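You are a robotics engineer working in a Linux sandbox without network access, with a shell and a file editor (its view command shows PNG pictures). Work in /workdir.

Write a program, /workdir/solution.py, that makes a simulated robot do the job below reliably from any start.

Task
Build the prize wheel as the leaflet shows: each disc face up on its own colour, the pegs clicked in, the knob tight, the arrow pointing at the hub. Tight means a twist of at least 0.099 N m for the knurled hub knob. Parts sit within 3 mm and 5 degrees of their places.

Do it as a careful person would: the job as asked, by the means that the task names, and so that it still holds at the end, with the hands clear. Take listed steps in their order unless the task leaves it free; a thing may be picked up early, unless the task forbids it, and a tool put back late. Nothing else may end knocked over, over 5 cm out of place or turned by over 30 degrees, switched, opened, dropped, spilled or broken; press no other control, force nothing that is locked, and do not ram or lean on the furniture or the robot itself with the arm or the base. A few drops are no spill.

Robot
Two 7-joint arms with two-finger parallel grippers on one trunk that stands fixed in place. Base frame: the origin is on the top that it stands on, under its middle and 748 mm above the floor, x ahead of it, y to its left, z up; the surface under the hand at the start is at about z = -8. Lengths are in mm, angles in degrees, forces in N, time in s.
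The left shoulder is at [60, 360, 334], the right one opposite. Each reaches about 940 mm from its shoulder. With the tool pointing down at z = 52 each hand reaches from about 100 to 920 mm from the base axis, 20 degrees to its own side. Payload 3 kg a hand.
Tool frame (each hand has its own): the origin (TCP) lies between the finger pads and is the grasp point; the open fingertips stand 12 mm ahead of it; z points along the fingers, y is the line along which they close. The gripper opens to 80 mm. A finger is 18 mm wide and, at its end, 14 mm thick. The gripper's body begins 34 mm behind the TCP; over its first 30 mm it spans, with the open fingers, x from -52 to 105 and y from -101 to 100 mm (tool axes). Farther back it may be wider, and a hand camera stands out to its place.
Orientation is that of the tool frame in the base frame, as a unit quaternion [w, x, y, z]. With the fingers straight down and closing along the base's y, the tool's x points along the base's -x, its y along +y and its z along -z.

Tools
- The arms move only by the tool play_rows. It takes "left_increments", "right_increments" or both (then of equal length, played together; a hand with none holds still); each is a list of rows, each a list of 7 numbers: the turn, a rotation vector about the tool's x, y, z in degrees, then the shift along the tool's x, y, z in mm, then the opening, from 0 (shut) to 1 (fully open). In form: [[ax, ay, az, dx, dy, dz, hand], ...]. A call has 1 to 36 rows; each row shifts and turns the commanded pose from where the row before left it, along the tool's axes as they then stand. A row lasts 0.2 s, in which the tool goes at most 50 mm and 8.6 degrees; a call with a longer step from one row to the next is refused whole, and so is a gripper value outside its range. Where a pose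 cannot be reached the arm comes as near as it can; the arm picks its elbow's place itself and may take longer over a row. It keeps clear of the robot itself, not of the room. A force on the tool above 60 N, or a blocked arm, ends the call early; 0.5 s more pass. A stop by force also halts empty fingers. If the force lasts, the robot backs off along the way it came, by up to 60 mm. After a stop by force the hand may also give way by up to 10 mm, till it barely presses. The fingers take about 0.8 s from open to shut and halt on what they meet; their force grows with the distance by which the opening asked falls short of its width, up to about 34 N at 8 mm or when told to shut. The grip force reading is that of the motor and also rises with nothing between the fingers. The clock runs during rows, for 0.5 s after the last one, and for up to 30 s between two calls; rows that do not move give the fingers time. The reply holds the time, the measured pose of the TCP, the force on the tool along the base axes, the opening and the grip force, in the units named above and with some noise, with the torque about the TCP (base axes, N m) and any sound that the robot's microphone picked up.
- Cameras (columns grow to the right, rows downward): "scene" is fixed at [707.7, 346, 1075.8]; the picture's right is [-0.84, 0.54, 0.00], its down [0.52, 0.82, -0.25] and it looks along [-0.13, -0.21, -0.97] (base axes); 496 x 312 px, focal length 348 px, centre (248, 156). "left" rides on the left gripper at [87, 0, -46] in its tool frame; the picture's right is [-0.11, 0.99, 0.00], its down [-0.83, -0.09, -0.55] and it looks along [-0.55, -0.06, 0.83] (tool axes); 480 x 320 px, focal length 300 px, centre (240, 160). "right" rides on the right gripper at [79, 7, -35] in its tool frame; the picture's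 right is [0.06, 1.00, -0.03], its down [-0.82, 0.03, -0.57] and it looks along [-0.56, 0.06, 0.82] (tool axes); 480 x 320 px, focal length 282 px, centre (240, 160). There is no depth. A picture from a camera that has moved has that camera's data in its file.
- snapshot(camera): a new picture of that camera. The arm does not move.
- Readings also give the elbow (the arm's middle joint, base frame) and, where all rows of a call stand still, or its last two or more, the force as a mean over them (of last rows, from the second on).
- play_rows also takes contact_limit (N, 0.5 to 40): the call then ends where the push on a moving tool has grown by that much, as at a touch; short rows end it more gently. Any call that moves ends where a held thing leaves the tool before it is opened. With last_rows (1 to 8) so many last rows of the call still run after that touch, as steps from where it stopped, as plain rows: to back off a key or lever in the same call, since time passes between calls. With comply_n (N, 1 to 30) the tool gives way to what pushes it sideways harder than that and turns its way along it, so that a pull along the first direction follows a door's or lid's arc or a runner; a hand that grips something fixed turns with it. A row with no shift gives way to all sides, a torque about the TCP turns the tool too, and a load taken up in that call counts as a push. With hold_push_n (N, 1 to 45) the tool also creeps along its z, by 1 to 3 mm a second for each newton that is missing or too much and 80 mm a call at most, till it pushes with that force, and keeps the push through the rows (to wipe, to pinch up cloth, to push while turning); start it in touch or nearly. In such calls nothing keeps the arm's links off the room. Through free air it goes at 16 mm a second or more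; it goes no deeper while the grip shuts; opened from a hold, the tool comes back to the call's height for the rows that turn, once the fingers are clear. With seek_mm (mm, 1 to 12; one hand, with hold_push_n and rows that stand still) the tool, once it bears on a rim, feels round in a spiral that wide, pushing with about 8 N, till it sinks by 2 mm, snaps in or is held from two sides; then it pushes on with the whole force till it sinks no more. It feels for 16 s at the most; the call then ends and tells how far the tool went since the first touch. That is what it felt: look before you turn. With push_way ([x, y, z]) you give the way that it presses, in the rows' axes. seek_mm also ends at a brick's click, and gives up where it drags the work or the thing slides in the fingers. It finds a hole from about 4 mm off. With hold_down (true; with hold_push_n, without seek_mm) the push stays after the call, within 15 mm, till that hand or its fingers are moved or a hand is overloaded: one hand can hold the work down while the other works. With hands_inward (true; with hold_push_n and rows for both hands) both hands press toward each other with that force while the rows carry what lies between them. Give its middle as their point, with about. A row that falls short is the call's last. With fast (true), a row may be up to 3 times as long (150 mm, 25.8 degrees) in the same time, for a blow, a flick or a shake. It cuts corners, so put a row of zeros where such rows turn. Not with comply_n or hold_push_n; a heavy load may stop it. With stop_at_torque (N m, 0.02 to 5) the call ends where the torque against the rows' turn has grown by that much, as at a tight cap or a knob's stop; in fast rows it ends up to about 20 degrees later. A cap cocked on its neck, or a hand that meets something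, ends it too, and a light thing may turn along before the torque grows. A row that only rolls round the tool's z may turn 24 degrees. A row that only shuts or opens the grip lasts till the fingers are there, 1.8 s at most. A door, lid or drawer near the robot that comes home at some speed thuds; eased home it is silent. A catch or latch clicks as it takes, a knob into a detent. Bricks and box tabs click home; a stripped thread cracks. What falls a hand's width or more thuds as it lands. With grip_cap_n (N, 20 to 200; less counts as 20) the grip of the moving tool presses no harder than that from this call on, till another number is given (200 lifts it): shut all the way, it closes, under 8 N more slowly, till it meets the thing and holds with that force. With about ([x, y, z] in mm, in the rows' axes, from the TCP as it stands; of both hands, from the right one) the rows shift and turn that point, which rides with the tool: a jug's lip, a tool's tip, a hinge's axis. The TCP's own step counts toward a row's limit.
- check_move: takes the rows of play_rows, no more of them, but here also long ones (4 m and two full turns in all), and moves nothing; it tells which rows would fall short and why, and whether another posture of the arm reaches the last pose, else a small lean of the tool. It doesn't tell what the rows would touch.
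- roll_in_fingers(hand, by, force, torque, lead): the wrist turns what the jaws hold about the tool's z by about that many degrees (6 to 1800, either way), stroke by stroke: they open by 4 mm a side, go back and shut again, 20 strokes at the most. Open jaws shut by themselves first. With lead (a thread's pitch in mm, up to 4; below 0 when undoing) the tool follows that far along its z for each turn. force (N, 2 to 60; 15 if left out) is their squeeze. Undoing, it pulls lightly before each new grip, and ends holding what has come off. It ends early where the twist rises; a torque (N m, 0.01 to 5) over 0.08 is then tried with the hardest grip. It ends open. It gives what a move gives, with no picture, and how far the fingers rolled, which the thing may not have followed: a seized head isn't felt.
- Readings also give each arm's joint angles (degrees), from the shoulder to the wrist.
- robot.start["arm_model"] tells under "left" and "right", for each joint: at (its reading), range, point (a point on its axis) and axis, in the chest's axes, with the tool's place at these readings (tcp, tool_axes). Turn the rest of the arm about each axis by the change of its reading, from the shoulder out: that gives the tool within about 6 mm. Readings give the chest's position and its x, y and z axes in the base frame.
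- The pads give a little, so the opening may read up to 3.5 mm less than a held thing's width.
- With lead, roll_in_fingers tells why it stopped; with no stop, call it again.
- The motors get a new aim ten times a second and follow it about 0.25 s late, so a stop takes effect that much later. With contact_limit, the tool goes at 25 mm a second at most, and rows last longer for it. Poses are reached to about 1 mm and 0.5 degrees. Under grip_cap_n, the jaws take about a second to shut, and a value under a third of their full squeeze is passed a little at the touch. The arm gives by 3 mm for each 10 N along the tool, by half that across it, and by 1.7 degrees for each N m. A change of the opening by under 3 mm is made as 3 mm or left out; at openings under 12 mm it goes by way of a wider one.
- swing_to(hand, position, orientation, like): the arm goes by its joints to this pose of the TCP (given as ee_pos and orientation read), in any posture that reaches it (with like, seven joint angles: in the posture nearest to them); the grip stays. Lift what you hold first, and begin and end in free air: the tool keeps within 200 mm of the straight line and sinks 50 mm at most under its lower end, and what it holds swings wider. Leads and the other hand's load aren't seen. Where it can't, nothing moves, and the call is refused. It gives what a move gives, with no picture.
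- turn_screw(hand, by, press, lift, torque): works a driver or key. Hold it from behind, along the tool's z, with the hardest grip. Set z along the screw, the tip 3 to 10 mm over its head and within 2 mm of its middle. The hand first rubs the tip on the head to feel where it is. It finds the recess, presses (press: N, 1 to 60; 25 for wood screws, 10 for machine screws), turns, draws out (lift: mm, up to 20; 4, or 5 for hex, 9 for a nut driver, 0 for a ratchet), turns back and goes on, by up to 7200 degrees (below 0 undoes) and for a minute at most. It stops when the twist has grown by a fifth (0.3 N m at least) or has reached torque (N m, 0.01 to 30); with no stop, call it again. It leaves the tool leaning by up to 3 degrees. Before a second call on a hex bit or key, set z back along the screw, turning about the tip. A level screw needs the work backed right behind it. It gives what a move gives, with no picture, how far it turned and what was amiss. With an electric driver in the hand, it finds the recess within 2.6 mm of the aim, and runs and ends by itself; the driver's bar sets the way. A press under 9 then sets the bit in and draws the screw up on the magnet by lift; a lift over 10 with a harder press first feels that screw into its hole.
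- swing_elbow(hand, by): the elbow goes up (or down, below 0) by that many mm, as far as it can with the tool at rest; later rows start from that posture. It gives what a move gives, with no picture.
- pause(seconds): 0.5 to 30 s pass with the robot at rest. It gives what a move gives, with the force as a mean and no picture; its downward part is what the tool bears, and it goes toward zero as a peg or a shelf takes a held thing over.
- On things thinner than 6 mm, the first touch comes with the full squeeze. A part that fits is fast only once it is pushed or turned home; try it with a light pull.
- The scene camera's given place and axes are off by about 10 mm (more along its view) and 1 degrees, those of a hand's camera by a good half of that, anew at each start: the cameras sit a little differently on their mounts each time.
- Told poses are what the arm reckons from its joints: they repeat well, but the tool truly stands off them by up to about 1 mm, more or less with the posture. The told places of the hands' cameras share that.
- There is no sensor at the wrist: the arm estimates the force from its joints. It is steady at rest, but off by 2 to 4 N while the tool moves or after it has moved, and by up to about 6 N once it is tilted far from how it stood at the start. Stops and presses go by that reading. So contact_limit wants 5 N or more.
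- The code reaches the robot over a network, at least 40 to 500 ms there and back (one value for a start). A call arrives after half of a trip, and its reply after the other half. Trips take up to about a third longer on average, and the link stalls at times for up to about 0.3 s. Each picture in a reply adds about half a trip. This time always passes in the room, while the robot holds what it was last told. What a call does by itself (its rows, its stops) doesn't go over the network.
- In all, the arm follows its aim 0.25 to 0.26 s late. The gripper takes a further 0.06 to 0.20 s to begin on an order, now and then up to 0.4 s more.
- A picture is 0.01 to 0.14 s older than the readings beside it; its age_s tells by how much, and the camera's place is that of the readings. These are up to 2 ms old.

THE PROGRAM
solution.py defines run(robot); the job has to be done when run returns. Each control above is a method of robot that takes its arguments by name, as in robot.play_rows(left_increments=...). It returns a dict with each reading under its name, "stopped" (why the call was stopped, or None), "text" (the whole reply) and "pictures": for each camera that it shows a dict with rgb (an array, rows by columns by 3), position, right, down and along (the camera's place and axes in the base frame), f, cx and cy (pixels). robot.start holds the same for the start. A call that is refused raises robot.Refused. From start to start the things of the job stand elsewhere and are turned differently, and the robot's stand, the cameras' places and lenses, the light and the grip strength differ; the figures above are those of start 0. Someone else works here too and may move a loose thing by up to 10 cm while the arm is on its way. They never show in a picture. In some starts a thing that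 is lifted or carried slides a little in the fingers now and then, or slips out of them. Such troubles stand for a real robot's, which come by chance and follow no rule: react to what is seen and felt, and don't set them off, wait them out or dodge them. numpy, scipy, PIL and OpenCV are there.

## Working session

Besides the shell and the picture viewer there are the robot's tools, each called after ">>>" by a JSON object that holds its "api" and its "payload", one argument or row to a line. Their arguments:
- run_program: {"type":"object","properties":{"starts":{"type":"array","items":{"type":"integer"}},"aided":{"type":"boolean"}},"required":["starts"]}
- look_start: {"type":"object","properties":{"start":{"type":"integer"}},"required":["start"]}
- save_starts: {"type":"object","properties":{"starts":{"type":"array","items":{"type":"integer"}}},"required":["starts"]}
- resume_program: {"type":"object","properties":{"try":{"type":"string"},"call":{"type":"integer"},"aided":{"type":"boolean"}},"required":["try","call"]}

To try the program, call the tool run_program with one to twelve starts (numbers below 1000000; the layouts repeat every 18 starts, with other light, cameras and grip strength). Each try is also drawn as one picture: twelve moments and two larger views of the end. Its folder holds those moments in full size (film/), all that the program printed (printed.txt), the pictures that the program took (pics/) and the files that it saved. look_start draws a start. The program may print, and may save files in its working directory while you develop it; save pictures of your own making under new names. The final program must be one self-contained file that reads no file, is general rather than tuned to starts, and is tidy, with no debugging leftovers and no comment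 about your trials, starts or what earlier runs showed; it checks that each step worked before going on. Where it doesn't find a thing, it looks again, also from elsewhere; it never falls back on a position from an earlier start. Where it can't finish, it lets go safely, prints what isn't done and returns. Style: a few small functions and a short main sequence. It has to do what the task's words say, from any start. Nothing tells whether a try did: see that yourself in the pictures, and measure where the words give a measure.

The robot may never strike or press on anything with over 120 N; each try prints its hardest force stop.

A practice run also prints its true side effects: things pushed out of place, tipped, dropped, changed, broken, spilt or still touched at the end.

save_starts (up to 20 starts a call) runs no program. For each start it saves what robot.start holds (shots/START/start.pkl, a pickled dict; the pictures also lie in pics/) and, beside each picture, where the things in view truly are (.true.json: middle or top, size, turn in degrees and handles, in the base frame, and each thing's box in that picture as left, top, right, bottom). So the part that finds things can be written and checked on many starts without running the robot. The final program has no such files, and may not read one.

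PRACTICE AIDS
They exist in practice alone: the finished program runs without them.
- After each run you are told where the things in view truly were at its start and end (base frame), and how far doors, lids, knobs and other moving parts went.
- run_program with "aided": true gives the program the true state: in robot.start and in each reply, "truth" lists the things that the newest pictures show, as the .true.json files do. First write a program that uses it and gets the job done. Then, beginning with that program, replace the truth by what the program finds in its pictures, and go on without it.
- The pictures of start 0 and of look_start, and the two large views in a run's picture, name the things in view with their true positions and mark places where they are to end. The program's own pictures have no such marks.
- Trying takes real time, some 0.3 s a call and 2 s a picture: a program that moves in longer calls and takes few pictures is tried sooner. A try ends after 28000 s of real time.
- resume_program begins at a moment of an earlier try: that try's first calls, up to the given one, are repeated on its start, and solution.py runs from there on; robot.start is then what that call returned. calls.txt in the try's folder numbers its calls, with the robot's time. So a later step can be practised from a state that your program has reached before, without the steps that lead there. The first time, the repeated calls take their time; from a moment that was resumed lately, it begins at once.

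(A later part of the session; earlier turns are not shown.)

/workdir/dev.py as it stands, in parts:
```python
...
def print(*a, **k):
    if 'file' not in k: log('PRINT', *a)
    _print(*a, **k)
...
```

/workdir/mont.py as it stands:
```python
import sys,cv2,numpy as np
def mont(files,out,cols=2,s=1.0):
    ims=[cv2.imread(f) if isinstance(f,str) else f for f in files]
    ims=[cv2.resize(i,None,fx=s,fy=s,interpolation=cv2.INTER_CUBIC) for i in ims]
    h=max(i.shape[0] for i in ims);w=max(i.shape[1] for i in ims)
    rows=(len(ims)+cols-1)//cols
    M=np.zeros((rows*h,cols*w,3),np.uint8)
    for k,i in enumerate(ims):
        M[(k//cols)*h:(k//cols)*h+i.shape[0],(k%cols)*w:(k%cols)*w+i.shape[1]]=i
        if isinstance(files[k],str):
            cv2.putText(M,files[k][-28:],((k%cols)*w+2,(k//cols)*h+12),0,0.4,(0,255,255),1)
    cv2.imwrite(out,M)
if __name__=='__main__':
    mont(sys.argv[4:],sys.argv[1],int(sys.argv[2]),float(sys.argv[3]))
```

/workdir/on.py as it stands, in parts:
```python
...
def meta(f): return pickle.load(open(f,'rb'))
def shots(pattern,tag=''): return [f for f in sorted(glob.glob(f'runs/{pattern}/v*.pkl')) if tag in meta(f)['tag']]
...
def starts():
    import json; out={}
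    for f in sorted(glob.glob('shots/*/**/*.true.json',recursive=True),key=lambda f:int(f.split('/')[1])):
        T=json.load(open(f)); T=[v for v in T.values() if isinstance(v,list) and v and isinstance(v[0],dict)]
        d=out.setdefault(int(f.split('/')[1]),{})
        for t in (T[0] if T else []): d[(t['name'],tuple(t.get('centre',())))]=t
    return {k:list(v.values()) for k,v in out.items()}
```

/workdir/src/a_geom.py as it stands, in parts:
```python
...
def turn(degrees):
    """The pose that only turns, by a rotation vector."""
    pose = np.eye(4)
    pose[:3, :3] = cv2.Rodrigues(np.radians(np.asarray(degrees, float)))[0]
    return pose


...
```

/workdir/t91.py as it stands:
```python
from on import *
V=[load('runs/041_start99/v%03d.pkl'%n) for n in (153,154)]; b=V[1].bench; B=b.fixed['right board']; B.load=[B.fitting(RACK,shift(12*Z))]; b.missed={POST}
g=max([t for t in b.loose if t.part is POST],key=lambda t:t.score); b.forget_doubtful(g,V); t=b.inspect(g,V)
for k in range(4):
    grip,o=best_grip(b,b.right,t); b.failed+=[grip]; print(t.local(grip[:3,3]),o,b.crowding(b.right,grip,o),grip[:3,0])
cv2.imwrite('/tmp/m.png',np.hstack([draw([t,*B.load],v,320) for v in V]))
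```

```bash
cd /workdir && cat src/g_skills.py
```

```text
# ---------------------------------------------------------------- taking and placing

ABREAST = 9 + 3 + FINGERTIP  # how near one hand's grasp point may come to the other's, from the side


def lying_grip(thing, along, yaw):
    """The tool's pose over a lying thing; with no yaw, its head points away from the hand's camera."""
    axis = thing.pose[:3, 2]
    side = unit(np.cross(Z, axis))
    pose = shift(thing.middle)
    pose[:3, :3] = np.c_[axis, side, np.cross(axis, side)]
    return pose @ shift(along, 0, 7.8) @ turn(Z * yaw) @ DOWN


def grips_on(thing):
    """The ways to take the thing, each as the tool's pose, the opening and a cost."""
    width = thing.size * thing.part.width
    if not thing.lying:
        upright = thing.flipped() if thing.tilt > 90 else thing
        return [(upright.frame(grip), width + room, 3 * grip[2, 2] + abs(grip[0, 3]) / 20 - room / 12)
                for grip in thing.part.grips for room in (14, 6)]
    if thing.part not in RODS:
        by_rim = [(lying_grip(thing, 0, yaw) @ shift(-side * 10, 0, 5.5) @ turn(side * 45 * Y), width + room, -room / 12)
                  for side in (-1, 1) for yaw in (0, 180) for room in (14, 6)]
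        return by_rim + [(lying_grip(thing, 0, yaw), 2 * thing.part.middle[2] + 12, 4) for yaw in (90, 270)]
    ready = [(lying_grip(thing, 17 * thing.size - ABREAST, 0), width + room, 1 - room / 10) for room in (10, 4)]
    across = [(lying_grip(thing, along, yaw), width + 5, 2.5)
              for along in range(-9 if thing.part is PEG else -27, 16, 3) for yaw in (0, 180)]
    askew = [(lying_grip(thing, 0, yaw) @ shift(aside * X), abs(polar(thing.size, yaw)) @ [12, 32] + 6,
              3.2 + abs(aside) / 20) for yaw in range(0, 360, 10) for aside in range(-8, 9, 4)]
    return ready + across + askew * (thing.part is PEG)


def by_its_middle(held):
    """A grip at a thing's end only serves to move it to a better place."""
    return abs(held.local(np.zeros(3))[0]) < 15


def best_grip(bench, hand, thing, aim=None):
    """The best way to take the thing; with an aim, one that also lets the hand put it into that pose."""
    poses, openings, costs = zip(*grips_on(thing))
    if aim is not None:
        later = [aim @ inverse(thing.pose) @ pose for pose in poses]
        strains = np.array([min(9, reach_cost(hand, pose) + bench.crowding(hand, pose, openings[0])) for pose in later])
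        firm = np.array([by_its_middle(thing.after(inverse(pose))) for pose in poses])
        costs = costs + np.where(firm, strains, strains[firm].min(initial=9) + 2)
    index = bench.choose(hand, poses, costs, openings)
    return poses[index], openings[index]


def lift(hand, up=Z):
    """Lift the held thing clear; a peg that pulls the stand up with it is put back."""
    start = hand.pose
    hand.move(raised(start, 24, up), stride=8)
    if hand.held.part is PEG and hand.force[2] < -5.5:
        hand.move(start, stride=8)
        let_go(hand)
        raise Mishap("the peg is stuck in its socket")


def grasp(hand, thing, grip, depth, up=Z):
    hand.close_in(raised(grip, depth, up), up)
    hand.feel_to(grip, up)
    expect(hand.short_of(grip, up) < 3, f"the fingers met something beside the {thing.part.name}")
    hand.grip(thing)
    lift(hand, up)


def pick(bench, thing, views, aim=None):
    """Pick the thing up with the hand that has just looked at it."""
    hand = bench.busy
    grip, hand.opening = best_grip(bench, hand, thing, aim)
    expect(bench.crowding(hand, grip, hand.opening) < 25, f"the hand has no room to take the {thing.part.name}")
    up = Z if thing.lying else thing.pose[:3, 2] * np.sign(thing.pose[2, 2])
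    depth = (thing.skin @ up).max() - (moved(grip, FINGER) @ up).min() + 3
    bench.loose.append(thing)
    bench.travel(hand, raised(grip, depth + 35, up))
    bench.loose.remove(thing)
    view = hand.snap()[0]
    seen = fit(thing, views + [view, view], FLAT if thing.part.rests[1:] or thing.lying else FLAT[:2])
    share = .5 / (1 + 2 * len(bench.troubles))  # on a second go it may be partly hidden from here
    expect(support(seen, [view]) > share * support(thing, views), f"the {thing.part.name} is no longer where it was")
    grasp(hand, seen, seen.pose @ inverse(thing.pose) @ grip, depth, up)


def holder(bench):
    return next((hand for hand in bench.hands if hand.held), None)


def let_go(hand, rise=30):
    hand.open(hand.width + 9)
    hand.move(raised(hand.pose, rise))


def leave(bench, hand):
    """Let go of the held thing where it is, to take it anew."""
    bench.loose.append(replace(hand.held.after(hand.pose), score=1))
    let_go(hand)


def free_spot(bench, hand):
    """A level spot in the hand's reach, with room for what it holds and for the gripper above it."""
    patch = at_height(np.vstack([polar(r, np.arange(0, 360, 20)) for r in np.arange(10, hand.held.part.radius + 25, 12)]), 0)
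    room = np.vstack([patch + 4 * Z, at_height(polar(125, np.arange(0, 360, 10)), 25)])
    spots = [spot for xy in itertools.product(range(420, 641, 20), range(-340, 461, 20)) if hand.sign * xy[1] > -100
             for spot in bench.levels(xy)]
    return min(spots, key=lambda spot: np.linalg.norm(spot - hand.pose[:3, 3]) / 300
               + np.sum(bench.gaps(spot + room) < 3) + np.sum(bench.gaps(spot + patch - 4 * Z) > 0))


def lay_down(bench, hand):
    """Set the held thing down nearby, turned so that it is easily taken again."""
    held, spot = hand.held, free_spot(bench, hand)
    tool = shift(0, 0, held.skin[:, 2].max()) @ DOWN if held.lying else inverse(held.frame(inverse(held.part.rests[0])))
    poses = [shift(spot) @ pose @ tool for pose in spun(15)]
    later = [min(bench.crowding(hand, grip, opening) + grip[0, 0] for grip, opening, _ in grips_on(held.after(pose))[:2])
             if held.lying else -2 * (pose @ held.pose)[0, 2] for pose in poses]
    goal = poses[bench.choose(hand, poses, 2 * np.array(later))]
    bench.travel(hand, raised(goal, 30))
    hand.feel_to(raised(goal, -15))
    leave(bench, hand)


def hand_over(bench, giver, tilt, spot):
    """The giver tilts the thing's top toward the other hand, which takes it from there."""
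    taker, sign, held = bench.other(giver), giver.sign, giver.held
    reach = ABREAST + held.middle[0] if held.part in RODS else held.part.grips[0][2, 3] - held.part.middle[2]
    tilted = turn(-tilt * sign * X) @ turn(-90 * sign * Z) @ DOWN
    offers = [shift(spot[0], spot[1] * sign, bench.table + spot[2] + more) @ tilted for more in (0, 25, 55)]
    bench.travel(giver, offers[bench.choose(giver, offers, np.arange(3))], alone=False)
    meeting = giver.pose @ shift(held.middle) @ turn(2 * tilt * Y) @ turn(-90 * sign * Z) @ shift(-reach * Z)
    up, taker.opening = -meeting[:3, 2], giver.width + 15
    bench.travel(taker, raised(meeting, 65, up), alone=False)
    taker.close_in(raised(meeting, np.ptp(held.part.skin[:, 2]) / 2 - reach + 17, up), up)
    taker.feel_to(meeting, up)
    taker.grip(replace(held, pose=taker.pose @ shift(0, 0, reach + taker.short_of(meeting, up)) @ DOWN
                       @ shift(-held.size * held.part.middle), face_down=False))
    giver.open(giver.width + 15)
    taker.move(raised(taker.pose, 65, up))
    giver.move(giver.pose @ shift(-30 * Z))
    return taker


def is_hemmed_in(bench, thing):
    return bench.crowding(bench.busy, *best_grip(bench, bench.busy, thing)) > 4


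def drag_clear(bench, thing):
    """Press on a flat thing with the shut fingers and draw it to where they have room round it."""
    hand = bench.busy
    grip, opening = best_grip(bench, hand, thing)
    ways = [shift(xy, 0) for xy in polar(22, np.arange(0, 360, 15))]
    way = ways[np.argmin([bench.crowding(hand, way @ grip, opening) for way in ways])]
    touch_top(bench, thing, 90)
    hand.play(rows_through([hand.pose, way @ hand.pose], 2, 8), hold_push_n=10)
    hand.move(raised(hand.pose, 30))
    bench.loose.append(replace(thing.after(way), score=1))


def first_to_move(bench, thing):
    """The thing itself or, where the fingers have no room round it, the neighbour that hems it in."""
    movable = [other for other in bench.loose if other.score > other.part.sure]
    movable += [other for base in bench.bases() if thing.place[2] > base.place[2]
                for other in base.load if other.part is DISC]
    nearest = min(movable, key=lambda other: other.distance(thing.skin).min(), default=None)
    if not nearest or nearest.distance(thing.skin).min() > 18 or not is_hemmed_in(bench, thing):
        return thing
    bench.loose = [other for other in bench.loose if other is not nearest] + [thing]
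    for base in bench.bases():
        base.load = [other for other in base.load if other is not nearest]
    return nearest


def take(bench, part, count=1, aim=None):
    """Gives the hand that holds one of the part, the right way up and from above."""
    for _ in range(5):
        if not holder(bench):
            thing, views = bench.find(part, count)
            first = first_to_move(bench, thing)
            if first.part is ARROW and is_hemmed_in(bench, first):
                drag_clear(bench, first)
                continue
            pick(bench, first, views, aim if first is thing else None)
        hand = holder(bench)
        held = hand.held
        if held.part is part and part in RODS and held.lying:
            if held.pose[0, 2] < -.99 and held.middle[0] < -4:
                return hand_over(bench, hand, 45, (500, 300, 115))
        elif held.part is part and by_its_middle(held):
            if held.tilt > 170 and held.face_down:
                return hand_over(bench, hand, 90, (520, 130, 220))
            if not held.face_down:
                return hand
        lay_down(bench, hand)
    raise Mishap(f"the {part.name} cannot be taken from above")


def hover(bench, hand, base, seats, height):
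    """Carry the held thing over its seat on the base and look at both; gives the tool's pose in which it would sit."""
    goals = [base.frame(seat) @ inverse(hand.held.pose) for seat in seats]
    index = bench.choose(hand, goals)
    bench.travel(hand, raised(goals[index], height))
    if abs(hand.width - hand.first_width) > 1:
        raise Slip(f"the {hand.held.part.name} slid in the fingers")
    view, own = hand.snap()
    if hand.held.part is ARROW:
        hand.held = best_fit(hand.held.twisted(range(-15, 16, 5)), [own], (1, .5, 1, 0, 0, 6))
    elif hand.held.part is POST:
        hand.held = fit(hand.held, [own], (1, 1))
    if base.part is not POST and hand.held.part is not WHEEL:
        base = fit(base, [view], (2, 2, 0, 0, 0, 2 * (base.part is WHEEL)))
        expect(support(base, [view]) > .6 * base.part.sure, f"the {base.part.name} is no longer where it was")
    return base.frame(seats[index]) @ inverse(hand.held.pose)


def lower(hand, goal, entry):
    """Come down on the goal from above its entry; gives by how much the tool stops above it."""
    hand.close_in(raised(goal, entry + 3))
    hand.heard = ""
    hand.feel_to(raised(goal, -6))
    return hand.short_of(goal)


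def touch_top(bench, thing, step):
    """Set the shut fingers on the thing, turned by some multiple of the step."""
    hand, height = bench.busy, thing.part.skin[:, 2].max() + 1 + FINGERTIP
    poses, hand.opening = [thing.frame(pose) for pose in from_above(height, step)], 0
    goal = poses[bench.choose(hand, poses)]
    bench.travel(hand, raised(goal, 25))
    lower(hand, goal, 2)


def seat(hand, goal, entry, play):
    """Lower the held thing into its seat, feeling for it where it lands on the rim, and let go."""
    lower(hand, goal, entry)
    for reach in 2, 4:
        if hand.short_of(goal) > play:
            hand.feel_to(goal)
        if hand.short_of(goal) > play:
            hand.seek(reach)
    expect(abs(hand.short_of(goal)) < play, f"the {hand.held.part.name} did not go home")
    let_go(hand, 35)


def sits(thing, views):
    """Whether the views show the thing where it ought to be."""
    seen = fit(thing, views, (2, 2, 2))
    return np.linalg.norm(seen.place - thing.place) < 3 and certainty(seen, views) > .8 * thing.part.sure
```

```bash
cd /workdir && cat on.py | head -70; cat raw.py; ls runs/042_start110 | head -20; ls runs/042_start110/pics | sed -n 1,5p; grep -n "^ 65[1-7] " runs/042_start110/log.txt | cut -c1-250
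```

```text
# harness for views saved by dev.py
import glob,pickle,time,sys,os
os.environ['OMP_NUM_THREADS']='1'; os.environ['OPENBLAS_NUM_THREADS']='1'
for f in sorted(glob.glob('src/*.py')): exec(compile(open(f).read(),f,'exec'))
from mont import mont
np.set_printoptions(suppress=True,precision=2,linewidth=200)
PARTS={p.name:p for p in list(globals().values()) if isinstance(p,Part)}
def unpack(t): return t and Thing(PARTS[t[0]],np.array(t[1]),t[2],tuple(unpack(x) for x in t[3]),t[4],t[5])
START=pickle.load(open(sorted(glob.glob('shots/*/start.pkl'))[0],'rb'))
class Rb: start=START
def meta(f): return pickle.load(open(f,'rb'))
def shots(pattern,tag=''): return [f for f in sorted(glob.glob(f'runs/{pattern}/v*.pkl')) if tag in meta(f)['tag']]
def nxt(f,k=1): return f[:-7]+'%03d.pkl'%(int(f[-7:-4])+k)
def bench_of(s):
    b=Bench(Rb)
    for k,v in s['plain'].items(): setattr(b,k,np.array(v) if isinstance(v,list) else v)
    b.troubles=[]; b.fixed={k:unpack(v) for k,v in s['fixed'].items()}; b.loose=[unpack(t) for t in s['loose']]
    b.filled={PARTS[k]:v for k,v in s['filled'].items()}; b.busy=getattr(b,s['busy'])
    for h,x in zip(b.hands,s['hands']): h.opening,h.held,h.lens.error,h.mount,h.pose,h.angles,h.width=x[0],unpack(x[1]),np.array(x[2]),np.array(x[3]),np.array(x[4]),np.array(x[5]),x[6]
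    return b
def load(f):
    m=meta(f); b=bench_of(m['state']); h=getattr(b,m['side']); p=dict(m['picture'],rgb=cv2.imread(f[:-3]+'png')[...,::-1])
    class R:
        def snapshot(camera): return dict(pictures={camera:p})
    h.robot=R; v,own=h.snap(); v.own,v.bench,v.hand,v.truth,v.tag,v.name=own,b,h,m['truth'],m['tag'],f.split('/')[1].replace('_start','/')+':'+f[-7:-4]
    own.name=v.name; return v
def true(v,name,near=None):
    T=[t for t in v.truth if name in t['name']]
    return T if near is None else min(T,key=lambda t:np.linalg.norm(near-t['centre']),default=None)
def draw(things,v,size=320,whole=False,label='',margin=1.4):
    uv=np.vstack([v.outline(t)[1] for t in things]+[np.zeros((0,2))]); W=H=size
    if whole or not len(uv): sc=size/320; c=v.intrinsics[:2,2]; W=size*3//2
    else: c=(uv.min(0)+uv.max(0))/2; sc=size/(np.ptp(uv,axis=0).max()*margin)
    o=np.array([W,H])/2
    im=cv2.convertScaleAbs(cv2.warpAffine((v.rgb*(.8+.2*v.free[...,None]))[...,::-1].copy(),np.c_[np.eye(2)*sc,o-sc*c],(W,H),flags=cv2.INTER_CUBIC),alpha=1.15)
    for p in np.clip((uv-c)*sc+o,-99,9999): cv2.circle(im,(int(p[0]*16),int(p[1]*16)),12,(255,255,0),-1,cv2.LINE_AA,4)
    for i,l in enumerate((v.name+' '+label).split('\n')):
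        cv2.putText(im,l,(2,12+13*i),0,.42,(0,0,0),3,cv2.LINE_AA); cv2.putText(im,l,(2,12+13*i),0,.42,(0,255,255),1,cv2.LINE_AA)
    return im
TABLE=[-8.0,-6.3,-6.2,-3.9,-6.0,-9.2,-2.5,-.7,-5,-7.4,-7.8,-8.1,-3.8,-8.6,-.1,-2.3,-5.8,-.1]
def layout(f): return int(f.split('_start')[1].split('/')[0])%18
def starts():
    import json; out={}
    for f in sorted(glob.glob('shots/*/**/*.true.json',recursive=True),key=lambda f:int(f.split('/')[1])):
        T=json.load(open(f)); T=[v for v in T.values() if isinstance(v,list) and v and isinstance(v[0],dict)]
        d=out.setdefault(int(f.split('/')[1]),{})
        for t in (T[0] if T else []): d[(t['name'],tuple(t.get('centre',())))]=t
    return {k:list(v.values()) for k,v in out.items()}
import sys,cv2,numpy as np
# raw.py cols run:n run:n ...
cols=int(sys.argv[1]); ims=[]; run=None
for a in sys.argv[2:]:
    if ':' in a: run,a=a.split(':')
    im=cv2.resize(cv2.imread(f'runs/{run.replace("/","_start")}/v{int(a):03d}.png'),(480,320)); cv2.putText(im,f'{run}:{a}',(2,12),0,.45,(0,0,0),3); cv2.putText(im,f'{run}:{a}',(2,12),0,.45,(0,255,255),1); ims.append(im)
while len(ims)%cols: ims.append(0*ims[0])
cv2.imwrite('/tmp/m.png',np.vstack([np.hstack(ims[i:i+cols]) for i in range(0,len(ims),cols)]))
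calls.txt
film
film.png
log.txt
pics
printed.txt
s0000.pkl
s0048.pkl
s0053.pkl
s0075.pkl
s0102.pkl
s0130.pkl
s0134.pkl
s0160.pkl
s0200.pkl
s0240.pkl
s0265.pkl
s0290.pkl
s0315.pkl
s0321.pkl
000_left.json
000_left.png
000_right.json
000_right.png
000_scene.json
981: 651 1188.2    r close_in.move 2 [654.8, -391.0, 101.3] F [1.8, -2.1, 1.4] w 29.6 q [-12 117  10  36 -10] 
982: 652 1189.2    r close_in.move 2 [654.6, -391.5, 98.9] F [1.9, -3.5, 2.2] w 29.6 q [-12 117  10  36 -10] 
983: 653 1190.3    r close_in.move 2 [654.7, -391.6, 93.9] F [1.7, -3.7, 1.6] w 29.6 q [-12 117  10  35 -10] 
984: 654 1194.0    r grasp.feel_to 15 [654.4, -392.0, 57.7] F [-0.6, -3.1, 0.5] w 29.6 q [-11 116  11  32 -11] 
985: 655 1195.2    r grip.open 1 [655.2, -392.5, 60.6] F [-1.3, -2.1, 0.4] w 15.6 q [-11 116  11  32 -11] {'stopped': 'the force on the tool passed its limit at 235 N (the readings are from'}
986: 656 1196.1    r grip.open 1 [655.6, -392.7, 60.8] F [-2.2, -1.2, 0.7] w 15.6 q [-11 116  11  32 -11] 
987: 657 1197.3    r lift.move 3 [655.1, -392.9, 84.7] F [0.8, -1.1, -0.5] w 15.6 q [-12 116  10  34 -10] 
988: 657 1197.3 PICK held [ 0.7  0.  54.8] [126.9 127.    0.3]
```

```bash
cd /workdir && cat src/c_parts.py; cat build.py
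```

```text
# ---------------------------------------------------------------- the kit

DOWN = turn(180 * Y)


def colour(rgb):
    soft = 120 * np.log(rgb + 20)
    return 3 * soft - 2 * soft.mean(-1, keepdims=True)


def whiteness(rgb):
    return rgb.min(-1, keepdims=True)


def darkness(rgb):
    return -rgb.max(-1, keepdims=True)


def shade(rgb):
    return np.log(rgb.sum(-1, keepdims=True) + 30)


def brassiness(rgb):
    return 150 * (rgb[..., :1] - rgb[..., 2:]) / (rgb[..., :1] + rgb[..., 2:] + 15)


def redness(rgb):
    return 150 * (rgb[..., :1] - rgb[..., 1:2]) / (rgb[..., :1] + rgb[..., 1:2] + 15)


def spun(step, full=360):
    return [turn(Z * angle) for angle in np.arange(0, full, step)]


def from_above(height, step=15, leans=(0,)):
    """Poses of the tool round an upright axis; leaning ones are raised so that the fingers reach no lower."""
    return [pose @ shift(0, 0, height + min(3, abs(lean) / 8)) @ turn(Y * lean) @ DOWN
            for pose in spun(step) for lean in leans]


def on_side(radius, middle, step):
    """Poses of a part that lies with its axis level."""
    return [shift(0, 0, radius) @ pose @ turn(90 * Y) @ shift(0, 0, -middle) for pose in spun(step)]


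@dataclass(eq=False)
class Part:
    """A kind of thing at its nominal size.

    rests are the poses in which it can lie on a level top, falls those in which it may land besides.
    tone turns a picture into one in which the part's outline shows: colours, or a single channel in which
    the part is the brighter side. sure is the certainty from which a find counts. grips are the tool's poses
    that take it, across width. Its colour lies within hues, and may be pale.
    """
    name: str
    prisms: list
    rests: list = (np.eye(4),)
    tone: callable = colour
    sure: float = .2
    grips: list = ()
    width: float = 0
    falls: list = ()
    pale: bool = False
    hues: tuple = (-180, 180)

    def __post_init__(self):
        self.skin = np.vstack([prism.skin() for prism in self.prisms])
        shown = np.vstack([prism.skin() for prism in self.prisms if prism.gap])
        self.middle = (shown.min(0) + shown.max(0)) / 2
        self.radius = np.linalg.norm(self.skin, axis=1).max()


@dataclass(eq=False)
class Thing:
    """A part where it is. load holds the things that sit on it; score tells how surely it was found."""
    part: Part
    pose: np.ndarray
    size: float = 1
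    load: tuple = ()
    hue: float = 0
    score: float = 0
    face_down: bool = False

    @property
    def place(self):
        return self.pose[:3, 3]

    @property
    def middle(self):
        return self.at(self.part.middle)

    @property
    def skin(self):
        return self.at(self.part.skin)

    @property
    def tilt(self):
        return np.degrees(np.arccos(np.clip(self.pose[2, 2], -1, 1)))

    @property
    def lying(self):
        return abs(self.tilt - 90) < (50 if self.part in RODS else 30)

    def at(self, points):
        return moved(self.pose, self.size * np.asarray(points))

    def frame(self, pose):
        return self.pose @ shift((self.size - 1) * pose[:3, 3]) @ pose

    def fitting(self, part, pose):
        """A thing that sits on this one at the given pose."""
        return Thing(part, self.frame(pose), self.size)

    def local(self, points):
        return (points - self.place) @ self.pose[:3, :3] / self.size

    def after(self, motion):
        return replace(self, pose=motion @ self.pose, load=tuple(thing.after(motion) for thing in self.load))

    def flipped(self):
        return replace(self, pose=self.frame(shift(2 * self.part.middle * Z) @ DOWN))

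    def tipped(self, angles):
        """Turned round its middle, about the x and y axes."""
        return self.after(shift(self.middle) @ turn(at_height(angles, 0)) @ shift(-self.middle))

    def twisted(self, yaws):
        return [self.after(self.pose @ turn(Z * yaw) @ inverse(self.pose)) for yaw in yaws]

    def distance(self, points):
        local = self.local(points)
        own = [self.size * prism.distance(local) for prism in self.part.prisms]
        return np.min(own + [thing.distance(points) for thing in self.load], 0)

    def edges(self, eye, fine):
        """The rows of Prism.edges that can be seen from there."""
        prisms = [prism for prism in self.part.prisms if prism.rough and not fine]
        prisms = prisms or [prism for prism in self.part.prisms if prism.gap and not prism.rough]
        rows = np.vstack([prism.edges(self.local(eye)) for prism in prisms])
        if self.part.tone is not colour:
            rows = rows[rows[:, 9] > 0]
        points = self.at(rows[:, :3])[:, None]
        rays = points + unit(eye - points) * np.geomspace(.6, 50, 14)[:, None]
        return rows[self.distance(rays).min(1) > -.1]


RINGS = polar(64, np.arange(0, 360, 60))
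SOCKETS = polar(94, np.arange(30, 360, 60))
SPOKE = rectangle(20, 85, -.8, .8).points
CORNER = np.array([98., 98.])
ARROW_SIDE = np.vstack([(54.5, .3), polar(13, np.linspace(46, 142, 6)), (-35.7, 13)])

STAND = Part("stand", [Prism(square(240), -18, 0, gap=8), Prism(Circle(6), 0, 57), Prism(Circle(17, CORNER), 0, 12)],
             [shift(0, 0, 18) @ pose for pose in spun(2.5, 90)], darkness)
SPINDLE = Part("spindle", [Prism(Circle(6), 13, 48, gap=2), Prism(Circle(3.7), 48, 57, gap=1)], sure=.15)
MORTISE = Part("post's socket", [Prism(Circle(17), 0, 12, square(16.6), gap=2)], spun(10, 90))
BOARD = Part("board", [Prism(rectangle(-160, 160, -120, 120), 0, 12, gap=10)])
HOLDER = Part("peg holder", [Prism(Circle(8.5), 0, 8.6, Circle(3.5), gap=2)])
RACK = Part("post holder and wheel's dowel",
            [Prism(Circle(17, (120, -75)), 0, 12, Circle(12, (120, -75)), gap=3), Prism(Circle(6, (-45, 0)), 0, 18)])
WHEEL = Part("wheel", [Prism(Circle(105), -8, 0), Prism(Circle(17), 0, 28)]
             + [Prism(Circle(103.8), -.01, 0, Circle(100.9), gap=6)]
             + [Prism(Circle(25.7, xy), 0, 4, Circle(22.7, xy), gap=7, rough=True) for xy in RINGS]
             + [Prism(Circle(7.2, xy), 0, 8.4) for xy in SOCKETS]
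             + [Prism(Polygon(SPOKE @ polar(1, angle + np.array([0, 90]))), -.01, 0, gap=5) for angle in range(30, 360, 60)],
             [shift(0, 0, 8) @ pose for pose in spun(5, 60)], whiteness, .25, from_above(20), 34,
             [way @ shift(100 * X) @ turn(Y * tilt) @ shift(-105, 0, 8) @ pose
              for tilt in (10, 22) for way in spun(45) for pose in spun(7.5, 60)])
BEARING = Part("bearing", [Prism(Circle(27), 0, 12, Circle(6.4), gap=3)], sure=.3,
               grips=from_above(15), width=54, falls=on_side(27, 6, 24), pale=True)
KNOB = Part("knob", [Prism(Circle(15.7), 0, 14, gap=2), Prism(Circle(12.6), 14, 17)], tone=brassiness, sure=.27,
            grips=from_above(14.5), width=31.4, falls=[shift(0, 0, 17) @ DOWN] + on_side(15.7, 7, 24), hues=(8, 55))
DISC = Part("disc", [Prism(Circle(21.8), 0, 14.5, gap=3)], sure=.3,
            grips=from_above(17.5, 15, range(0, 49, 12)), width=43.6, falls=on_side(21.8, 7, 24))
PEG = Part("peg", [Prism(Circle(6), -9, 16, gap=1.6), Prism(Circle(2.5), -16.6, -9, gap=1.2)],
           [shift(0, 0, 17.3)] + on_side(6, 0, 15),
           sure=.22, grips=from_above(13), width=12, falls=[shift(0, 0, 17) @ DOWN], pale=True, hues=(-5, 100))
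POST = Part("post", [Prism(square(16), 0, 60, gap=4), Prism(square(10), 60, 74, gap=2.5)],
            spun(10, 90), sure=.18, grips=from_above(52, 90), width=16, falls=on_side(8, 37, 8), hues=(8, 45))
ARROW = Part("arrow", [Prism(Polygon(np.vstack([ARROW_SIDE, ARROW_SIDE[::-1] * [1, -1]])), 0, 12, square(10.5), gap=3.5)],
             spun(10), redness, width=26, hues=(-12, 12),
             grips=[spot @ grip for spot in (np.eye(4), turn(20 * Z), turn(-20 * Z), shift(31, 0, 2), shift(-30, 0, 2))
                    for grip in from_above(14, 180, range(0, 49, 12))])

RODS = PEG, POST
SEATS = {DISC: [shift(xy, 0) for xy in RINGS], PEG: [turn(Z * bearing_of(xy)) @ shift(94, 0, 17.4) for xy in SOCKETS]}
KNOB_SEAT, POST_SEAT, ARROW_SEAT = shift(0, 0, 28.7), shift(0, 0, .5), shift(0, 0, 60)
import glob,sys,pickle
src=''.join(open(f).read() for f in sorted(glob.glob('src/*.py')))
a=dict(x.split('=') for x in sys.argv[1:])
if 'final' not in a:
    st=pickle.load(open(a['resume'],'rb')) if 'resume' in a else None
    if st: st['plain'].pop('troubles',0)
    src+=open('dev.py').read()+f"\nnan=np.nan\nRESUME={st!r}\nSKIP=[{a.get('skip','')}]\nLIMIT={a.get('limit',2500)}\n"+(open('ex/arm.py').read() if st else '')
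    if 'extra' in a: src+='\n'+open(a['extra']).read()
open('solution.py','w').write(src); compile(src,'s','exec'); print(len(src.splitlines()),'lines')
```

```bash
cd /workdir && cat > /tmp/q.py <<'E'
from on import *
for f in shots('042_start110'):
    m=meta(f)
    if 640<=m.get('call',0)<=725: print(f[-7:-4],m.get('call'),m['tag'],m['side'],[ (t['name'],t['centre'],t.get('size'),t.get('turn')) for t in m['truth'] if 'pointe' in t['name'] and 'arrow' not in t['name']])
print(m.keys())
E
cp /tmp/q.py t91.py; ./py t91.py | cut -c1-260; cat dev.py | head -120
```

```text
dict_keys(['picture', 'side', 'truth', 'state', 'tag'])


# ================================================================ DEV ONLY
import pickle, sys, time, base64, zlib, traceback
np.set_printoptions(suppress=True, precision=1, linewidth=200)
PARTS = {p.name: p for p in list(globals().values()) if isinstance(p, Part)}
D = dict(n=0, calls=0, t=0, log=[], truth=[], bench=None, events=[])
def pack(t): return t and (t.part.name, t.pose.tolist(), float(t.size), [pack(x) for x in t.load], float(t.hue), float(t.score))
def unpack(t): return t and Thing(PARTS[t[0]], np.array(t[1]), t[2], tuple(unpack(x) for x in t[3]), t[4], t[5])
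def state(b):
    plain = {k: (v.tolist() if isinstance(v, (np.ndarray, np.generic)) else v) for k, v in vars(b).items() if k not in ('robot', 'hands', 'left', 'right', 'fixed', 'loose', 'filled', 'busy', 'chosen', 'failed', 'missed', 'troubles')}
    return dict(plain=plain, fixed={k: pack(v) for k, v in b.fixed.items()}, loose=[pack(t) for t in b.loose], filled={p.name: v for p, v in b.filled.items()},
                busy=b.busy.side, hands=[(float(h.opening), pack(h.held), h.lens.error.tolist(), h.mount.tolist(), h.pose.tolist(), h.angles.tolist(), h.width) for h in b.hands], step=D.get('step'), call=D['calls'])
def restore(b, s):
    for k, v in s['plain'].items(): setattr(b, k.replace('twisted', 'tight'), np.array(v) if isinstance(v, list) else v)
    b.fixed = {k: unpack(v) for k, v in s['fixed'].items()}; b.loose = [unpack(t) for t in s['loose']]
    b.filled = {PARTS[k]: v for k, v in s['filled'].items()}; b.busy = getattr(b, s['busy'])
    for h, x in zip(b.hands, s['hands']): h.opening, h.held, h.lens.error, h.mount = x[0], unpack(x[1]), np.array(x[2]), np.array(x[3]); h.first_width = x[6]
def log(*a):
    with open('log.txt', 'a') as f: print(f"{D['calls']:4d} {D['t']:6.1f}", *a, file=f)
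def stack():
    return [f.name for f in traceback.extract_stack() if f.name in NAMES]
NAMES = {k for k, v in list(globals().items()) + list(vars(Bench).items()) + list(vars(Hand).items()) if callable(v)} - {'run', 'carry_out', 'call', 'play', 'snap', 'stack', 'log'}
TRUE = {'bearing': ('bearing', 6), 'knob': ('knob', 8.5), 'post': ('pointer post', 37), 'peg': ('peg', 0), 'disc': ('disc', 7.5), 'wheel': ('six', 10), 'arrow': ('arrow', 6), 'stand': ('stand', 19.5), 'spindle': ('stand', 19.5)}
def vs(t):
    if t is None: return 'None'
    out = f'{t.part.name} {t.place} tilt {t.tilt:.0f}'
    if t.part.name in TRUE:
        n, z = TRUE[t.part.name]; c = t.at([9.5 * (n == 'arrow'), 0, z])
        T = [x for x in D['truth'] if n in x['name']]
        if T:
            x = min(T, key=lambda x: np.linalg.norm(c - x['centre'])); out += f" ERR {c - x['centre']} true tilt {x['tilt']} {x['name'][:6]}"
    return out
class Spy:
    def __init__(s, robot): s.robot, s.start, s.Refused = robot, robot.start, robot.Refused
    def __getattr__(s, name):
        def f(**k):
            D['calls'] += 1
            r = getattr(s.robot, name)(**k)
            if name == 'snapshot':
                D['truth'] = r.get('truth') or []; b = D['bench']; p = r['pictures'][k['camera']]; tag = '.'.join(stack())
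                D['n'] += 1
                pickle.dump(dict(picture={k: v for k, v in p.items() if k != 'rgb'}, side=k['camera'], truth=D['truth'], state=state(b), tag=tag), open(f"v{D['n']:03d}.pkl", 'wb'))
                cv2.imwrite(f"v{D['n']:03d}.png", p['rgb'][..., ::-1]); log('PIC', D['n'], k['camera'], tag)
                return r
            D['t'] = r.get('time', D['t']); side = k.get('hand') or ('left' if 'left_increments' in k else 'right')
            extra = {a: v for a, v in r.items() if not a.startswith(('left', 'right', 'stopped in', 'stops so', 'chest', 'text', 'time', 'truth', 'pictures')) and v}
            log('  ', side[0], '.'.join(stack()[-2:]), len(k.get(side + '_increments', '')), r[side + '_ee_pos'], 'F', r[side + '_ft_force'], 'w', r[side + '_gripper_width'], 'q', np.round(r[side + '_joint angles']).astype(int)[[2, 3, 4, 5, 6]], {a[:8]: str(v).split('hand): ')[-1][:70].replace('the force on the tool changed by as much as was asked; the commanded p', 'TOUCH') for a, v in extra.items()} or '')
            return r
        return f
def watch(owner, name, show):
    old = owner[name] if isinstance(owner, dict) else getattr(owner, name)
    def wrapper(*a, **k):
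        r = old(*a, **k)
        try: log(name.upper(), show(r, *a, **k))
        except Exception as e: log(name.upper(), 'LOGFAIL', repr(e))
        return r
    owner.__setitem__(name, wrapper) if isinstance(owner, dict) else setattr(owner, name, wrapper)
G = globals()
watch(Bench, 'inspect', lambda r, b, g, v: f'guess {g.place} {g.score:.2f} -> {vs(r)} ' + (f'c {certainty(r, v):.2f}' if r else ''))
watch(Bench, 'scan', lambda r, b, s, parts, *a: ''.join(f'\n        {t.score:.2f} hue {t.hue:.0f} {vs(t)}' for t in b.loose if t.part in parts and t.score > t.part.sure))
watch(Bench, 'travel', lambda r, b, h, g, **k: f'miss {difference(h.pose, g):.1f}')
watch(G, 'best_grip', lambda r, b, h, t, a=0: f'{r[0][:3, 3]} x {r[0][:3, 0]} open {r[1]:.0f} crowd {b.crowding(h, *r):.1f} z {r[0][:3, 2]}')
watch(G, 'pick', lambda r, b, *a: f'held {b.busy.held.place} {turn_of(b.busy.held.pose)}')
watch(G, 'hover', lambda r, b, h, *a, **k: f'goal {r[:3, 3]} x {r[:3, 0]} crowd {b.crowding(h, r, h.span):.1f} held {h.held.place} {vs(h.held.after(h.pose))}')
watch(G, 'lower', lambda r, h, g, e: f'{r:.1f} off {(h.pose - g)[:2, 3]}')
watch(G, 'measure_wheel', lambda r, b: f"size {b.size:.3f} table {b.table:.1f} {b.right.lens.error[:3, 3]} {vs(b.loose[0])}")
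watch(G, 'view_fixture', lambda r, b, h, n: vs(r[0]) + str([(x['size'], x['foot_top_z']) for x in D['truth'] if 'stand' in x['name']]))
watch(G, 'view_wheel', lambda r, b, h: vs(b.fixed['wheel']) + f" yaw {bearing_of(b.fixed['wheel'].pose[:2, 0]):.1f} sup {support(b.fixed['wheel'], r):.2f}")
watch(G, 'take_stock', lambda r, b, h: {p.name: v for p, v in b.filled.items()})
_init, _carry, _run, _print = Bench.__init__, carry_out, run, print
def print(*a, **k):
    if 'file' not in k: log('PRINT', *a)
    _print(*a, **k)
def init(b, robot):
    _init(b, robot); D['bench'] = b
    if RESUME: restore(b, RESUME)
Bench.__init__ = init
def carry_out(b, part, is_done, work):
    D['step'] = D.get('step', -1) + 1
    if RESUME and D['step'] < RESUME['step'] or D['step'] in SKIP: return True
    def done(b):
        pickle.dump(state(b), open(f"s{D['calls']:04d}.pkl", 'wb')); log('=====', is_done.__name__)
        if D['t'] > LIMIT: raise SystemError('time limit')
        return is_done(b)
    return _carry(b, part, done, work)
def run(robot):
    spy = Spy(robot)
    if RESUME:
        D['calls'] = RESUME['call'] + 1
        fake = dict(position=[0, 0, 0], right=X, down=Y, along=Z)
        spy.start = dict(robot.pause(seconds=.5), arm_model=ARM, pictures=dict(left=fake, right=fake))
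    try: _run(spy)
    except SystemError: pass
    except Exception: print(traceback.format_exc()[-500:])
    print('end', D['t'], 'calls', D['calls'], 'pics', D['n'], 'MB', __import__('resource').getrusage(0).ru_maxrss // 1000)
```

```bash
cd /workdir && grep -n "PIC" runs/042_start110/log.txt | awk '$2>=644 && $2<=725' | cut -c1-120; cat > t91.py <<'E'
from on import *
for f in shots('042_start110'):
    m=meta(f); c=m['state']['call']
    if 644<=c<=725: print(f[-7:-4],c,[t for t in m['truth'] if 'pointer post' in t['name']])
E
./py t91.py | cut -c1-330
```

```text
972: 646 1179.5 PIC 135 right set_post.take.find.look_round.look
975: 648 1183.1 PIC 136 right set_post.take.find.look_round.look
980: 650 1186.8 PIC 137 right set_post.take.pick
988: 657 1197.3 PICK held [ 0.7  0.  54.8] [126.9 127.    0.3]
991: 659 1201.5 PIC 138 right set_post.hover
1008: 671 1248.0 PIC 139 right post_stands.view_wheel.look
1011: 673 1250.7 PIC 140 right post_stands.view_wheel.look
1015: 675 1254.6 PIC 141 right post_stands.view_fixture.look_round.look
1018: 677 1257.8 PIC 142 right post_stands.view_fixture.look_round.look
1022: 679 1261.9 PIC 143 right set_post.hover
1044: 695 1321.9 PIC 144 right post_stands.view_wheel.look
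1047: 697 1325.0 PIC 145 right post_stands.view_wheel.look
1051: 699 1329.4 PIC 146 right post_stands.view_fixture.look_round.look
1054: 701 1335.3 PIC 147 right post_stands.view_fixture.look_round.look
1058: 703 1339.0 PIC 148 right set_post.take.find.scan.look
1061: 705 1341.2 PIC 149 right set_post.take.find.scan.look
1064: 707 1343.5 PIC 150 right set_post.take.find.scan.look
1069: 709 1366.8 PIC 151 right set_post.take.find.look_round.look
1072: 711 1370.3 PIC 152 right set_post.take.find.look_round.look
1077: 713 1375.5 PIC 153 right set_post.take.pick
1085: 720 1385.8 PICK held [ 0.1  0.  51.8] [  0.1 179.7  -0.4]
1088: 722 1389.4 PIC 154 right set_post.hover
135 646 [{'name': 'pointer post', 'centre': [655.0, -391.0, 42.0], 'size': [16.0, 16.0, 73.0], 'yaw': 1.0, 'tilt': 0, 'foot_top_z': [6.0, 79.0]}]
136 648 [{'name': 'pointer post', 'centre': [655.0, -391.0, 42.0], 'size': [16.0, 16.0, 73.0], 'yaw': 1.0, 'tilt': 0, 'foot_top_z': [6.0, 79.0]}]
137 650 [{'name': 'pointer post', 'centre': [655.0, -391.0, 42.0], 'size': [16.0, 16.0, 73.0], 'yaw': 1.0, 'tilt': 0, 'foot_top_z': [6.0, 79.0]}]
138 659 [{'name': 'pointer post', 'centre': [436.0, 102.0, 97.0], 'size': [16.0, 16.0, 73.0], 'yaw': 139.0, 'tilt': 5, 'foot_top_z': [60.0, 134.0]}]
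139 671 [{'name': 'pointer post', 'centre': [549.0, 86.0, 203.0], 'size': [16.0, 16.0, 73.0], 'yaw': 104.0, 'tilt': 33, 'foot_top_z': [166.0, 240.0]}]
140 673 [{'name': 'pointer post', 'centre': [548.0, -42.0, 215.0], 'size': [16.0, 16.0, 73.0], 'yaw': 108.0, 'tilt': 23, 'foot_top_z': [177.0, 252.0]}]
141 675 [{'name': 'pointer post', 'centre': [436.0, 146.0, 164.0], 'size': [16.0, 16.0, 73.0], 'yaw': 65.0, 'tilt': 19, 'foot_top_z': [127.0, 201.0]}]
142 677 [{'name': 'pointer post', 'centre': [436.0, 42.0, 163.0], 'size': [16.0, 16.0, 73.0], 'yaw': 107.0, 'tilt': 27, 'foot_top_z': [127.0, 200.0]}]
143 679 [{'name': 'pointer post', 'centre': [420.0, 102.0, 95.0], 'size': [16.0, 16.0, 73.0], 'yaw': -130.0, 'tilt': 3, 'foot_top_z': [58.0, 132.0]}]
144 695 [{'name': 'pointer post', 'centre': [631.0, -282.0, 42.0], 'size': [16.0, 16.0, 73.0], 'yaw': 90.0, 'tilt': 0, 'foot_top_z': [6.0, 79.0]}]
145 697 [{'name': 'pointer post', 'centre': [631.0, -282.0, 42.0], 'size': [16.0, 16.0, 73.0], 'yaw': 90.0, 'tilt': 0, 'foot_top_z': [6.0, 79.0]}]
146 699 [{'name': 'pointer post', 'centre': [631.0, -282.0, 42.0], 'size': [16.0, 16.0, 73.0], 'yaw': 90.0, 'tilt': 0, 'foot_top_z': [6.0, 79.0]}]
147 701 [{'name': 'pointer post', 'centre': [631.0, -282.0, 42.0], 'size': [16.0, 16.0, 73.0], 'yaw': 90.0, 'tilt': 0, 'foot_top_z': [6.0, 79.0]}]
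148 703 [{'name': 'pointer post', 'centre': [631.0, -282.0, 42.0], 'size': [16.0, 16.0, 73.0], 'yaw': 90.0, 'tilt': 0, 'foot_top_z': [6.0, 79.0]}]
149 705 [{'name': 'pointer post', 'centre': [631.0, -282.0, 42.0], 'size': [16.0, 16.0, 73.0], 'yaw': 90.0, 'tilt': 0, 'foot_top_z': [6.0, 79.0]}]
150 707 [{'name': 'pointer post', 'centre': [631.0, -282.0, 42.0], 'size': [16.0, 16.0, 73.0], 'yaw': 90.0, 'tilt': 0, 'foot_top_z': [6.0, 79.0]}]
151 709 [{'name': 'pointer post', 'centre': [631.0, -282.0, 42.0], 'size': [16.0, 16.0, 73.0], 'yaw': 90.0, 'tilt': 0, 'foot_top_z': [6.0, 79.0]}]
152 711 [{'name': 'pointer post', 'centre': [631.0, -282.0, 42.0], 'size': [16.0, 16.0, 73.0], 'yaw': 90.0, 'tilt': 0, 'foot_top_z': [6.0, 79.0]}]
153 713 [{'name': 'pointer post', 'centre': [631.0, -282.0, 42.0], 'size': [16.0, 16.0, 73.0], 'yaw': 90.0, 'tilt': 0, 'foot_top_z': [6.0, 79.0]}]
154 722 [{'name': 'pointer post', 'centre': [428.0, 95.0, 93.0], 'size': [16.0, 16.0, 73.0], 'yaw': 50.0, 'tilt': 0, 'foot_top_z': [57.0, 130.0]}]
```

```bash
cd /workdir && ./py raw.py 2 042/110:136 137 138 154; cat runs/042_start110/printed.txt | cut -c1-400 | head -20; grep -h "passed its limit" runs/0[3-4]*/log.txt | sed -E 's/.* ([lr]) ([a-z_.]+) .*limit at ([0-9]+) N.*/\2 \3/' | sort | uniq -c | sort -k3 -n | tail -20
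```

```text
Mishap: the post did not go home
Mishap: the post did not go home
end 1483.8 calls 779 pics 170 MB 260
      1 click.move 60
      3 seat.seek 60
      1 seat.seek 65
      1 grip.open 235
```

View /tmp/m.png

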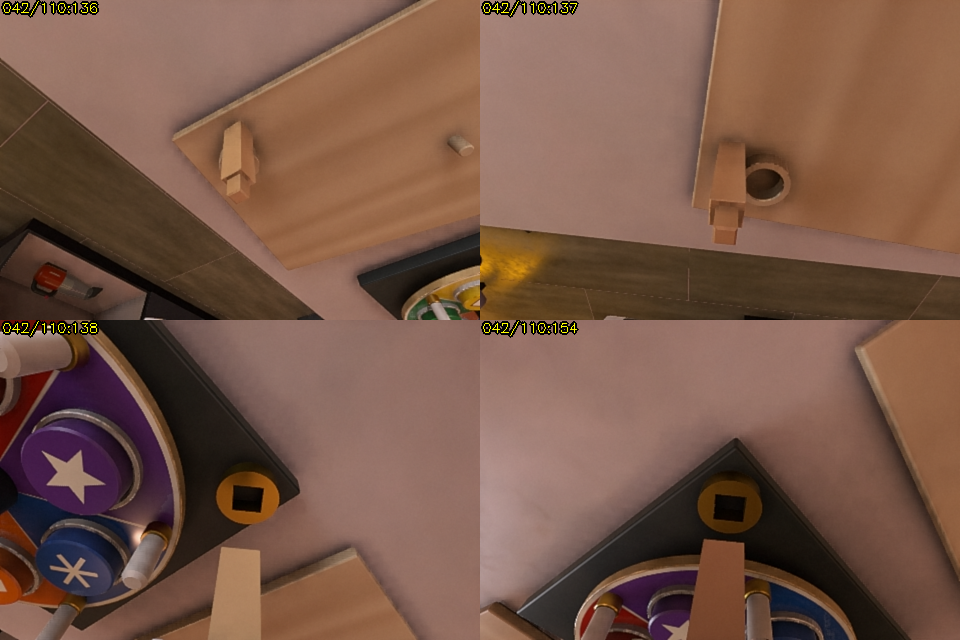

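```bash
cd /workdir && cat > t91.py <<'E'
from on import *
last=None
for f in shots('042_start110'):
    m=meta(f); c=m['state']['call']
    r=[(t['centre'],t['yaw']) for t in m['truth'] if 'pointer post' in t['name']]
    if r and r!=last and c<660: print(f[-7:-4],c,r); last=r
    b=[(t['name'],t['centre'],t['yaw']) for t in m['truth'] if 'board' in t['name'] or 'tray' in t['name']]
    if c in (646,650): print(b)
# post vs right board in all saved starts
for k,T in starts().items():
    p=[t for t in T if 'pointer post' in t['name']]; b=[t for t in T if ('board' in t['name'] or 'tray' in t['name']) and t['centre'][1]<0]
    if p and b:
        d=np.array(p[0]['centre'])-b[0]['centre']; print(k,k%18,(turn(-Z*b[0]['yaw'])[:3,:3]@d).round(0),p[0]['yaw'],b[0]['yaw'],end=' | ')
E
./py t91.py | cut -c1-1500; ./py raw.py 2 042/110:135 137; cp runs/042_start110/pics/000_scene.png /tmp/s.png
```

```text
001 2 [([654.0, -391.0, 42.0], 1.0)]
023 68 [([655.0, -391.0, 42.0], 1.0)]
[]
[]
138 659 [([436.0, 102.0, 97.0], 139.0)]
```

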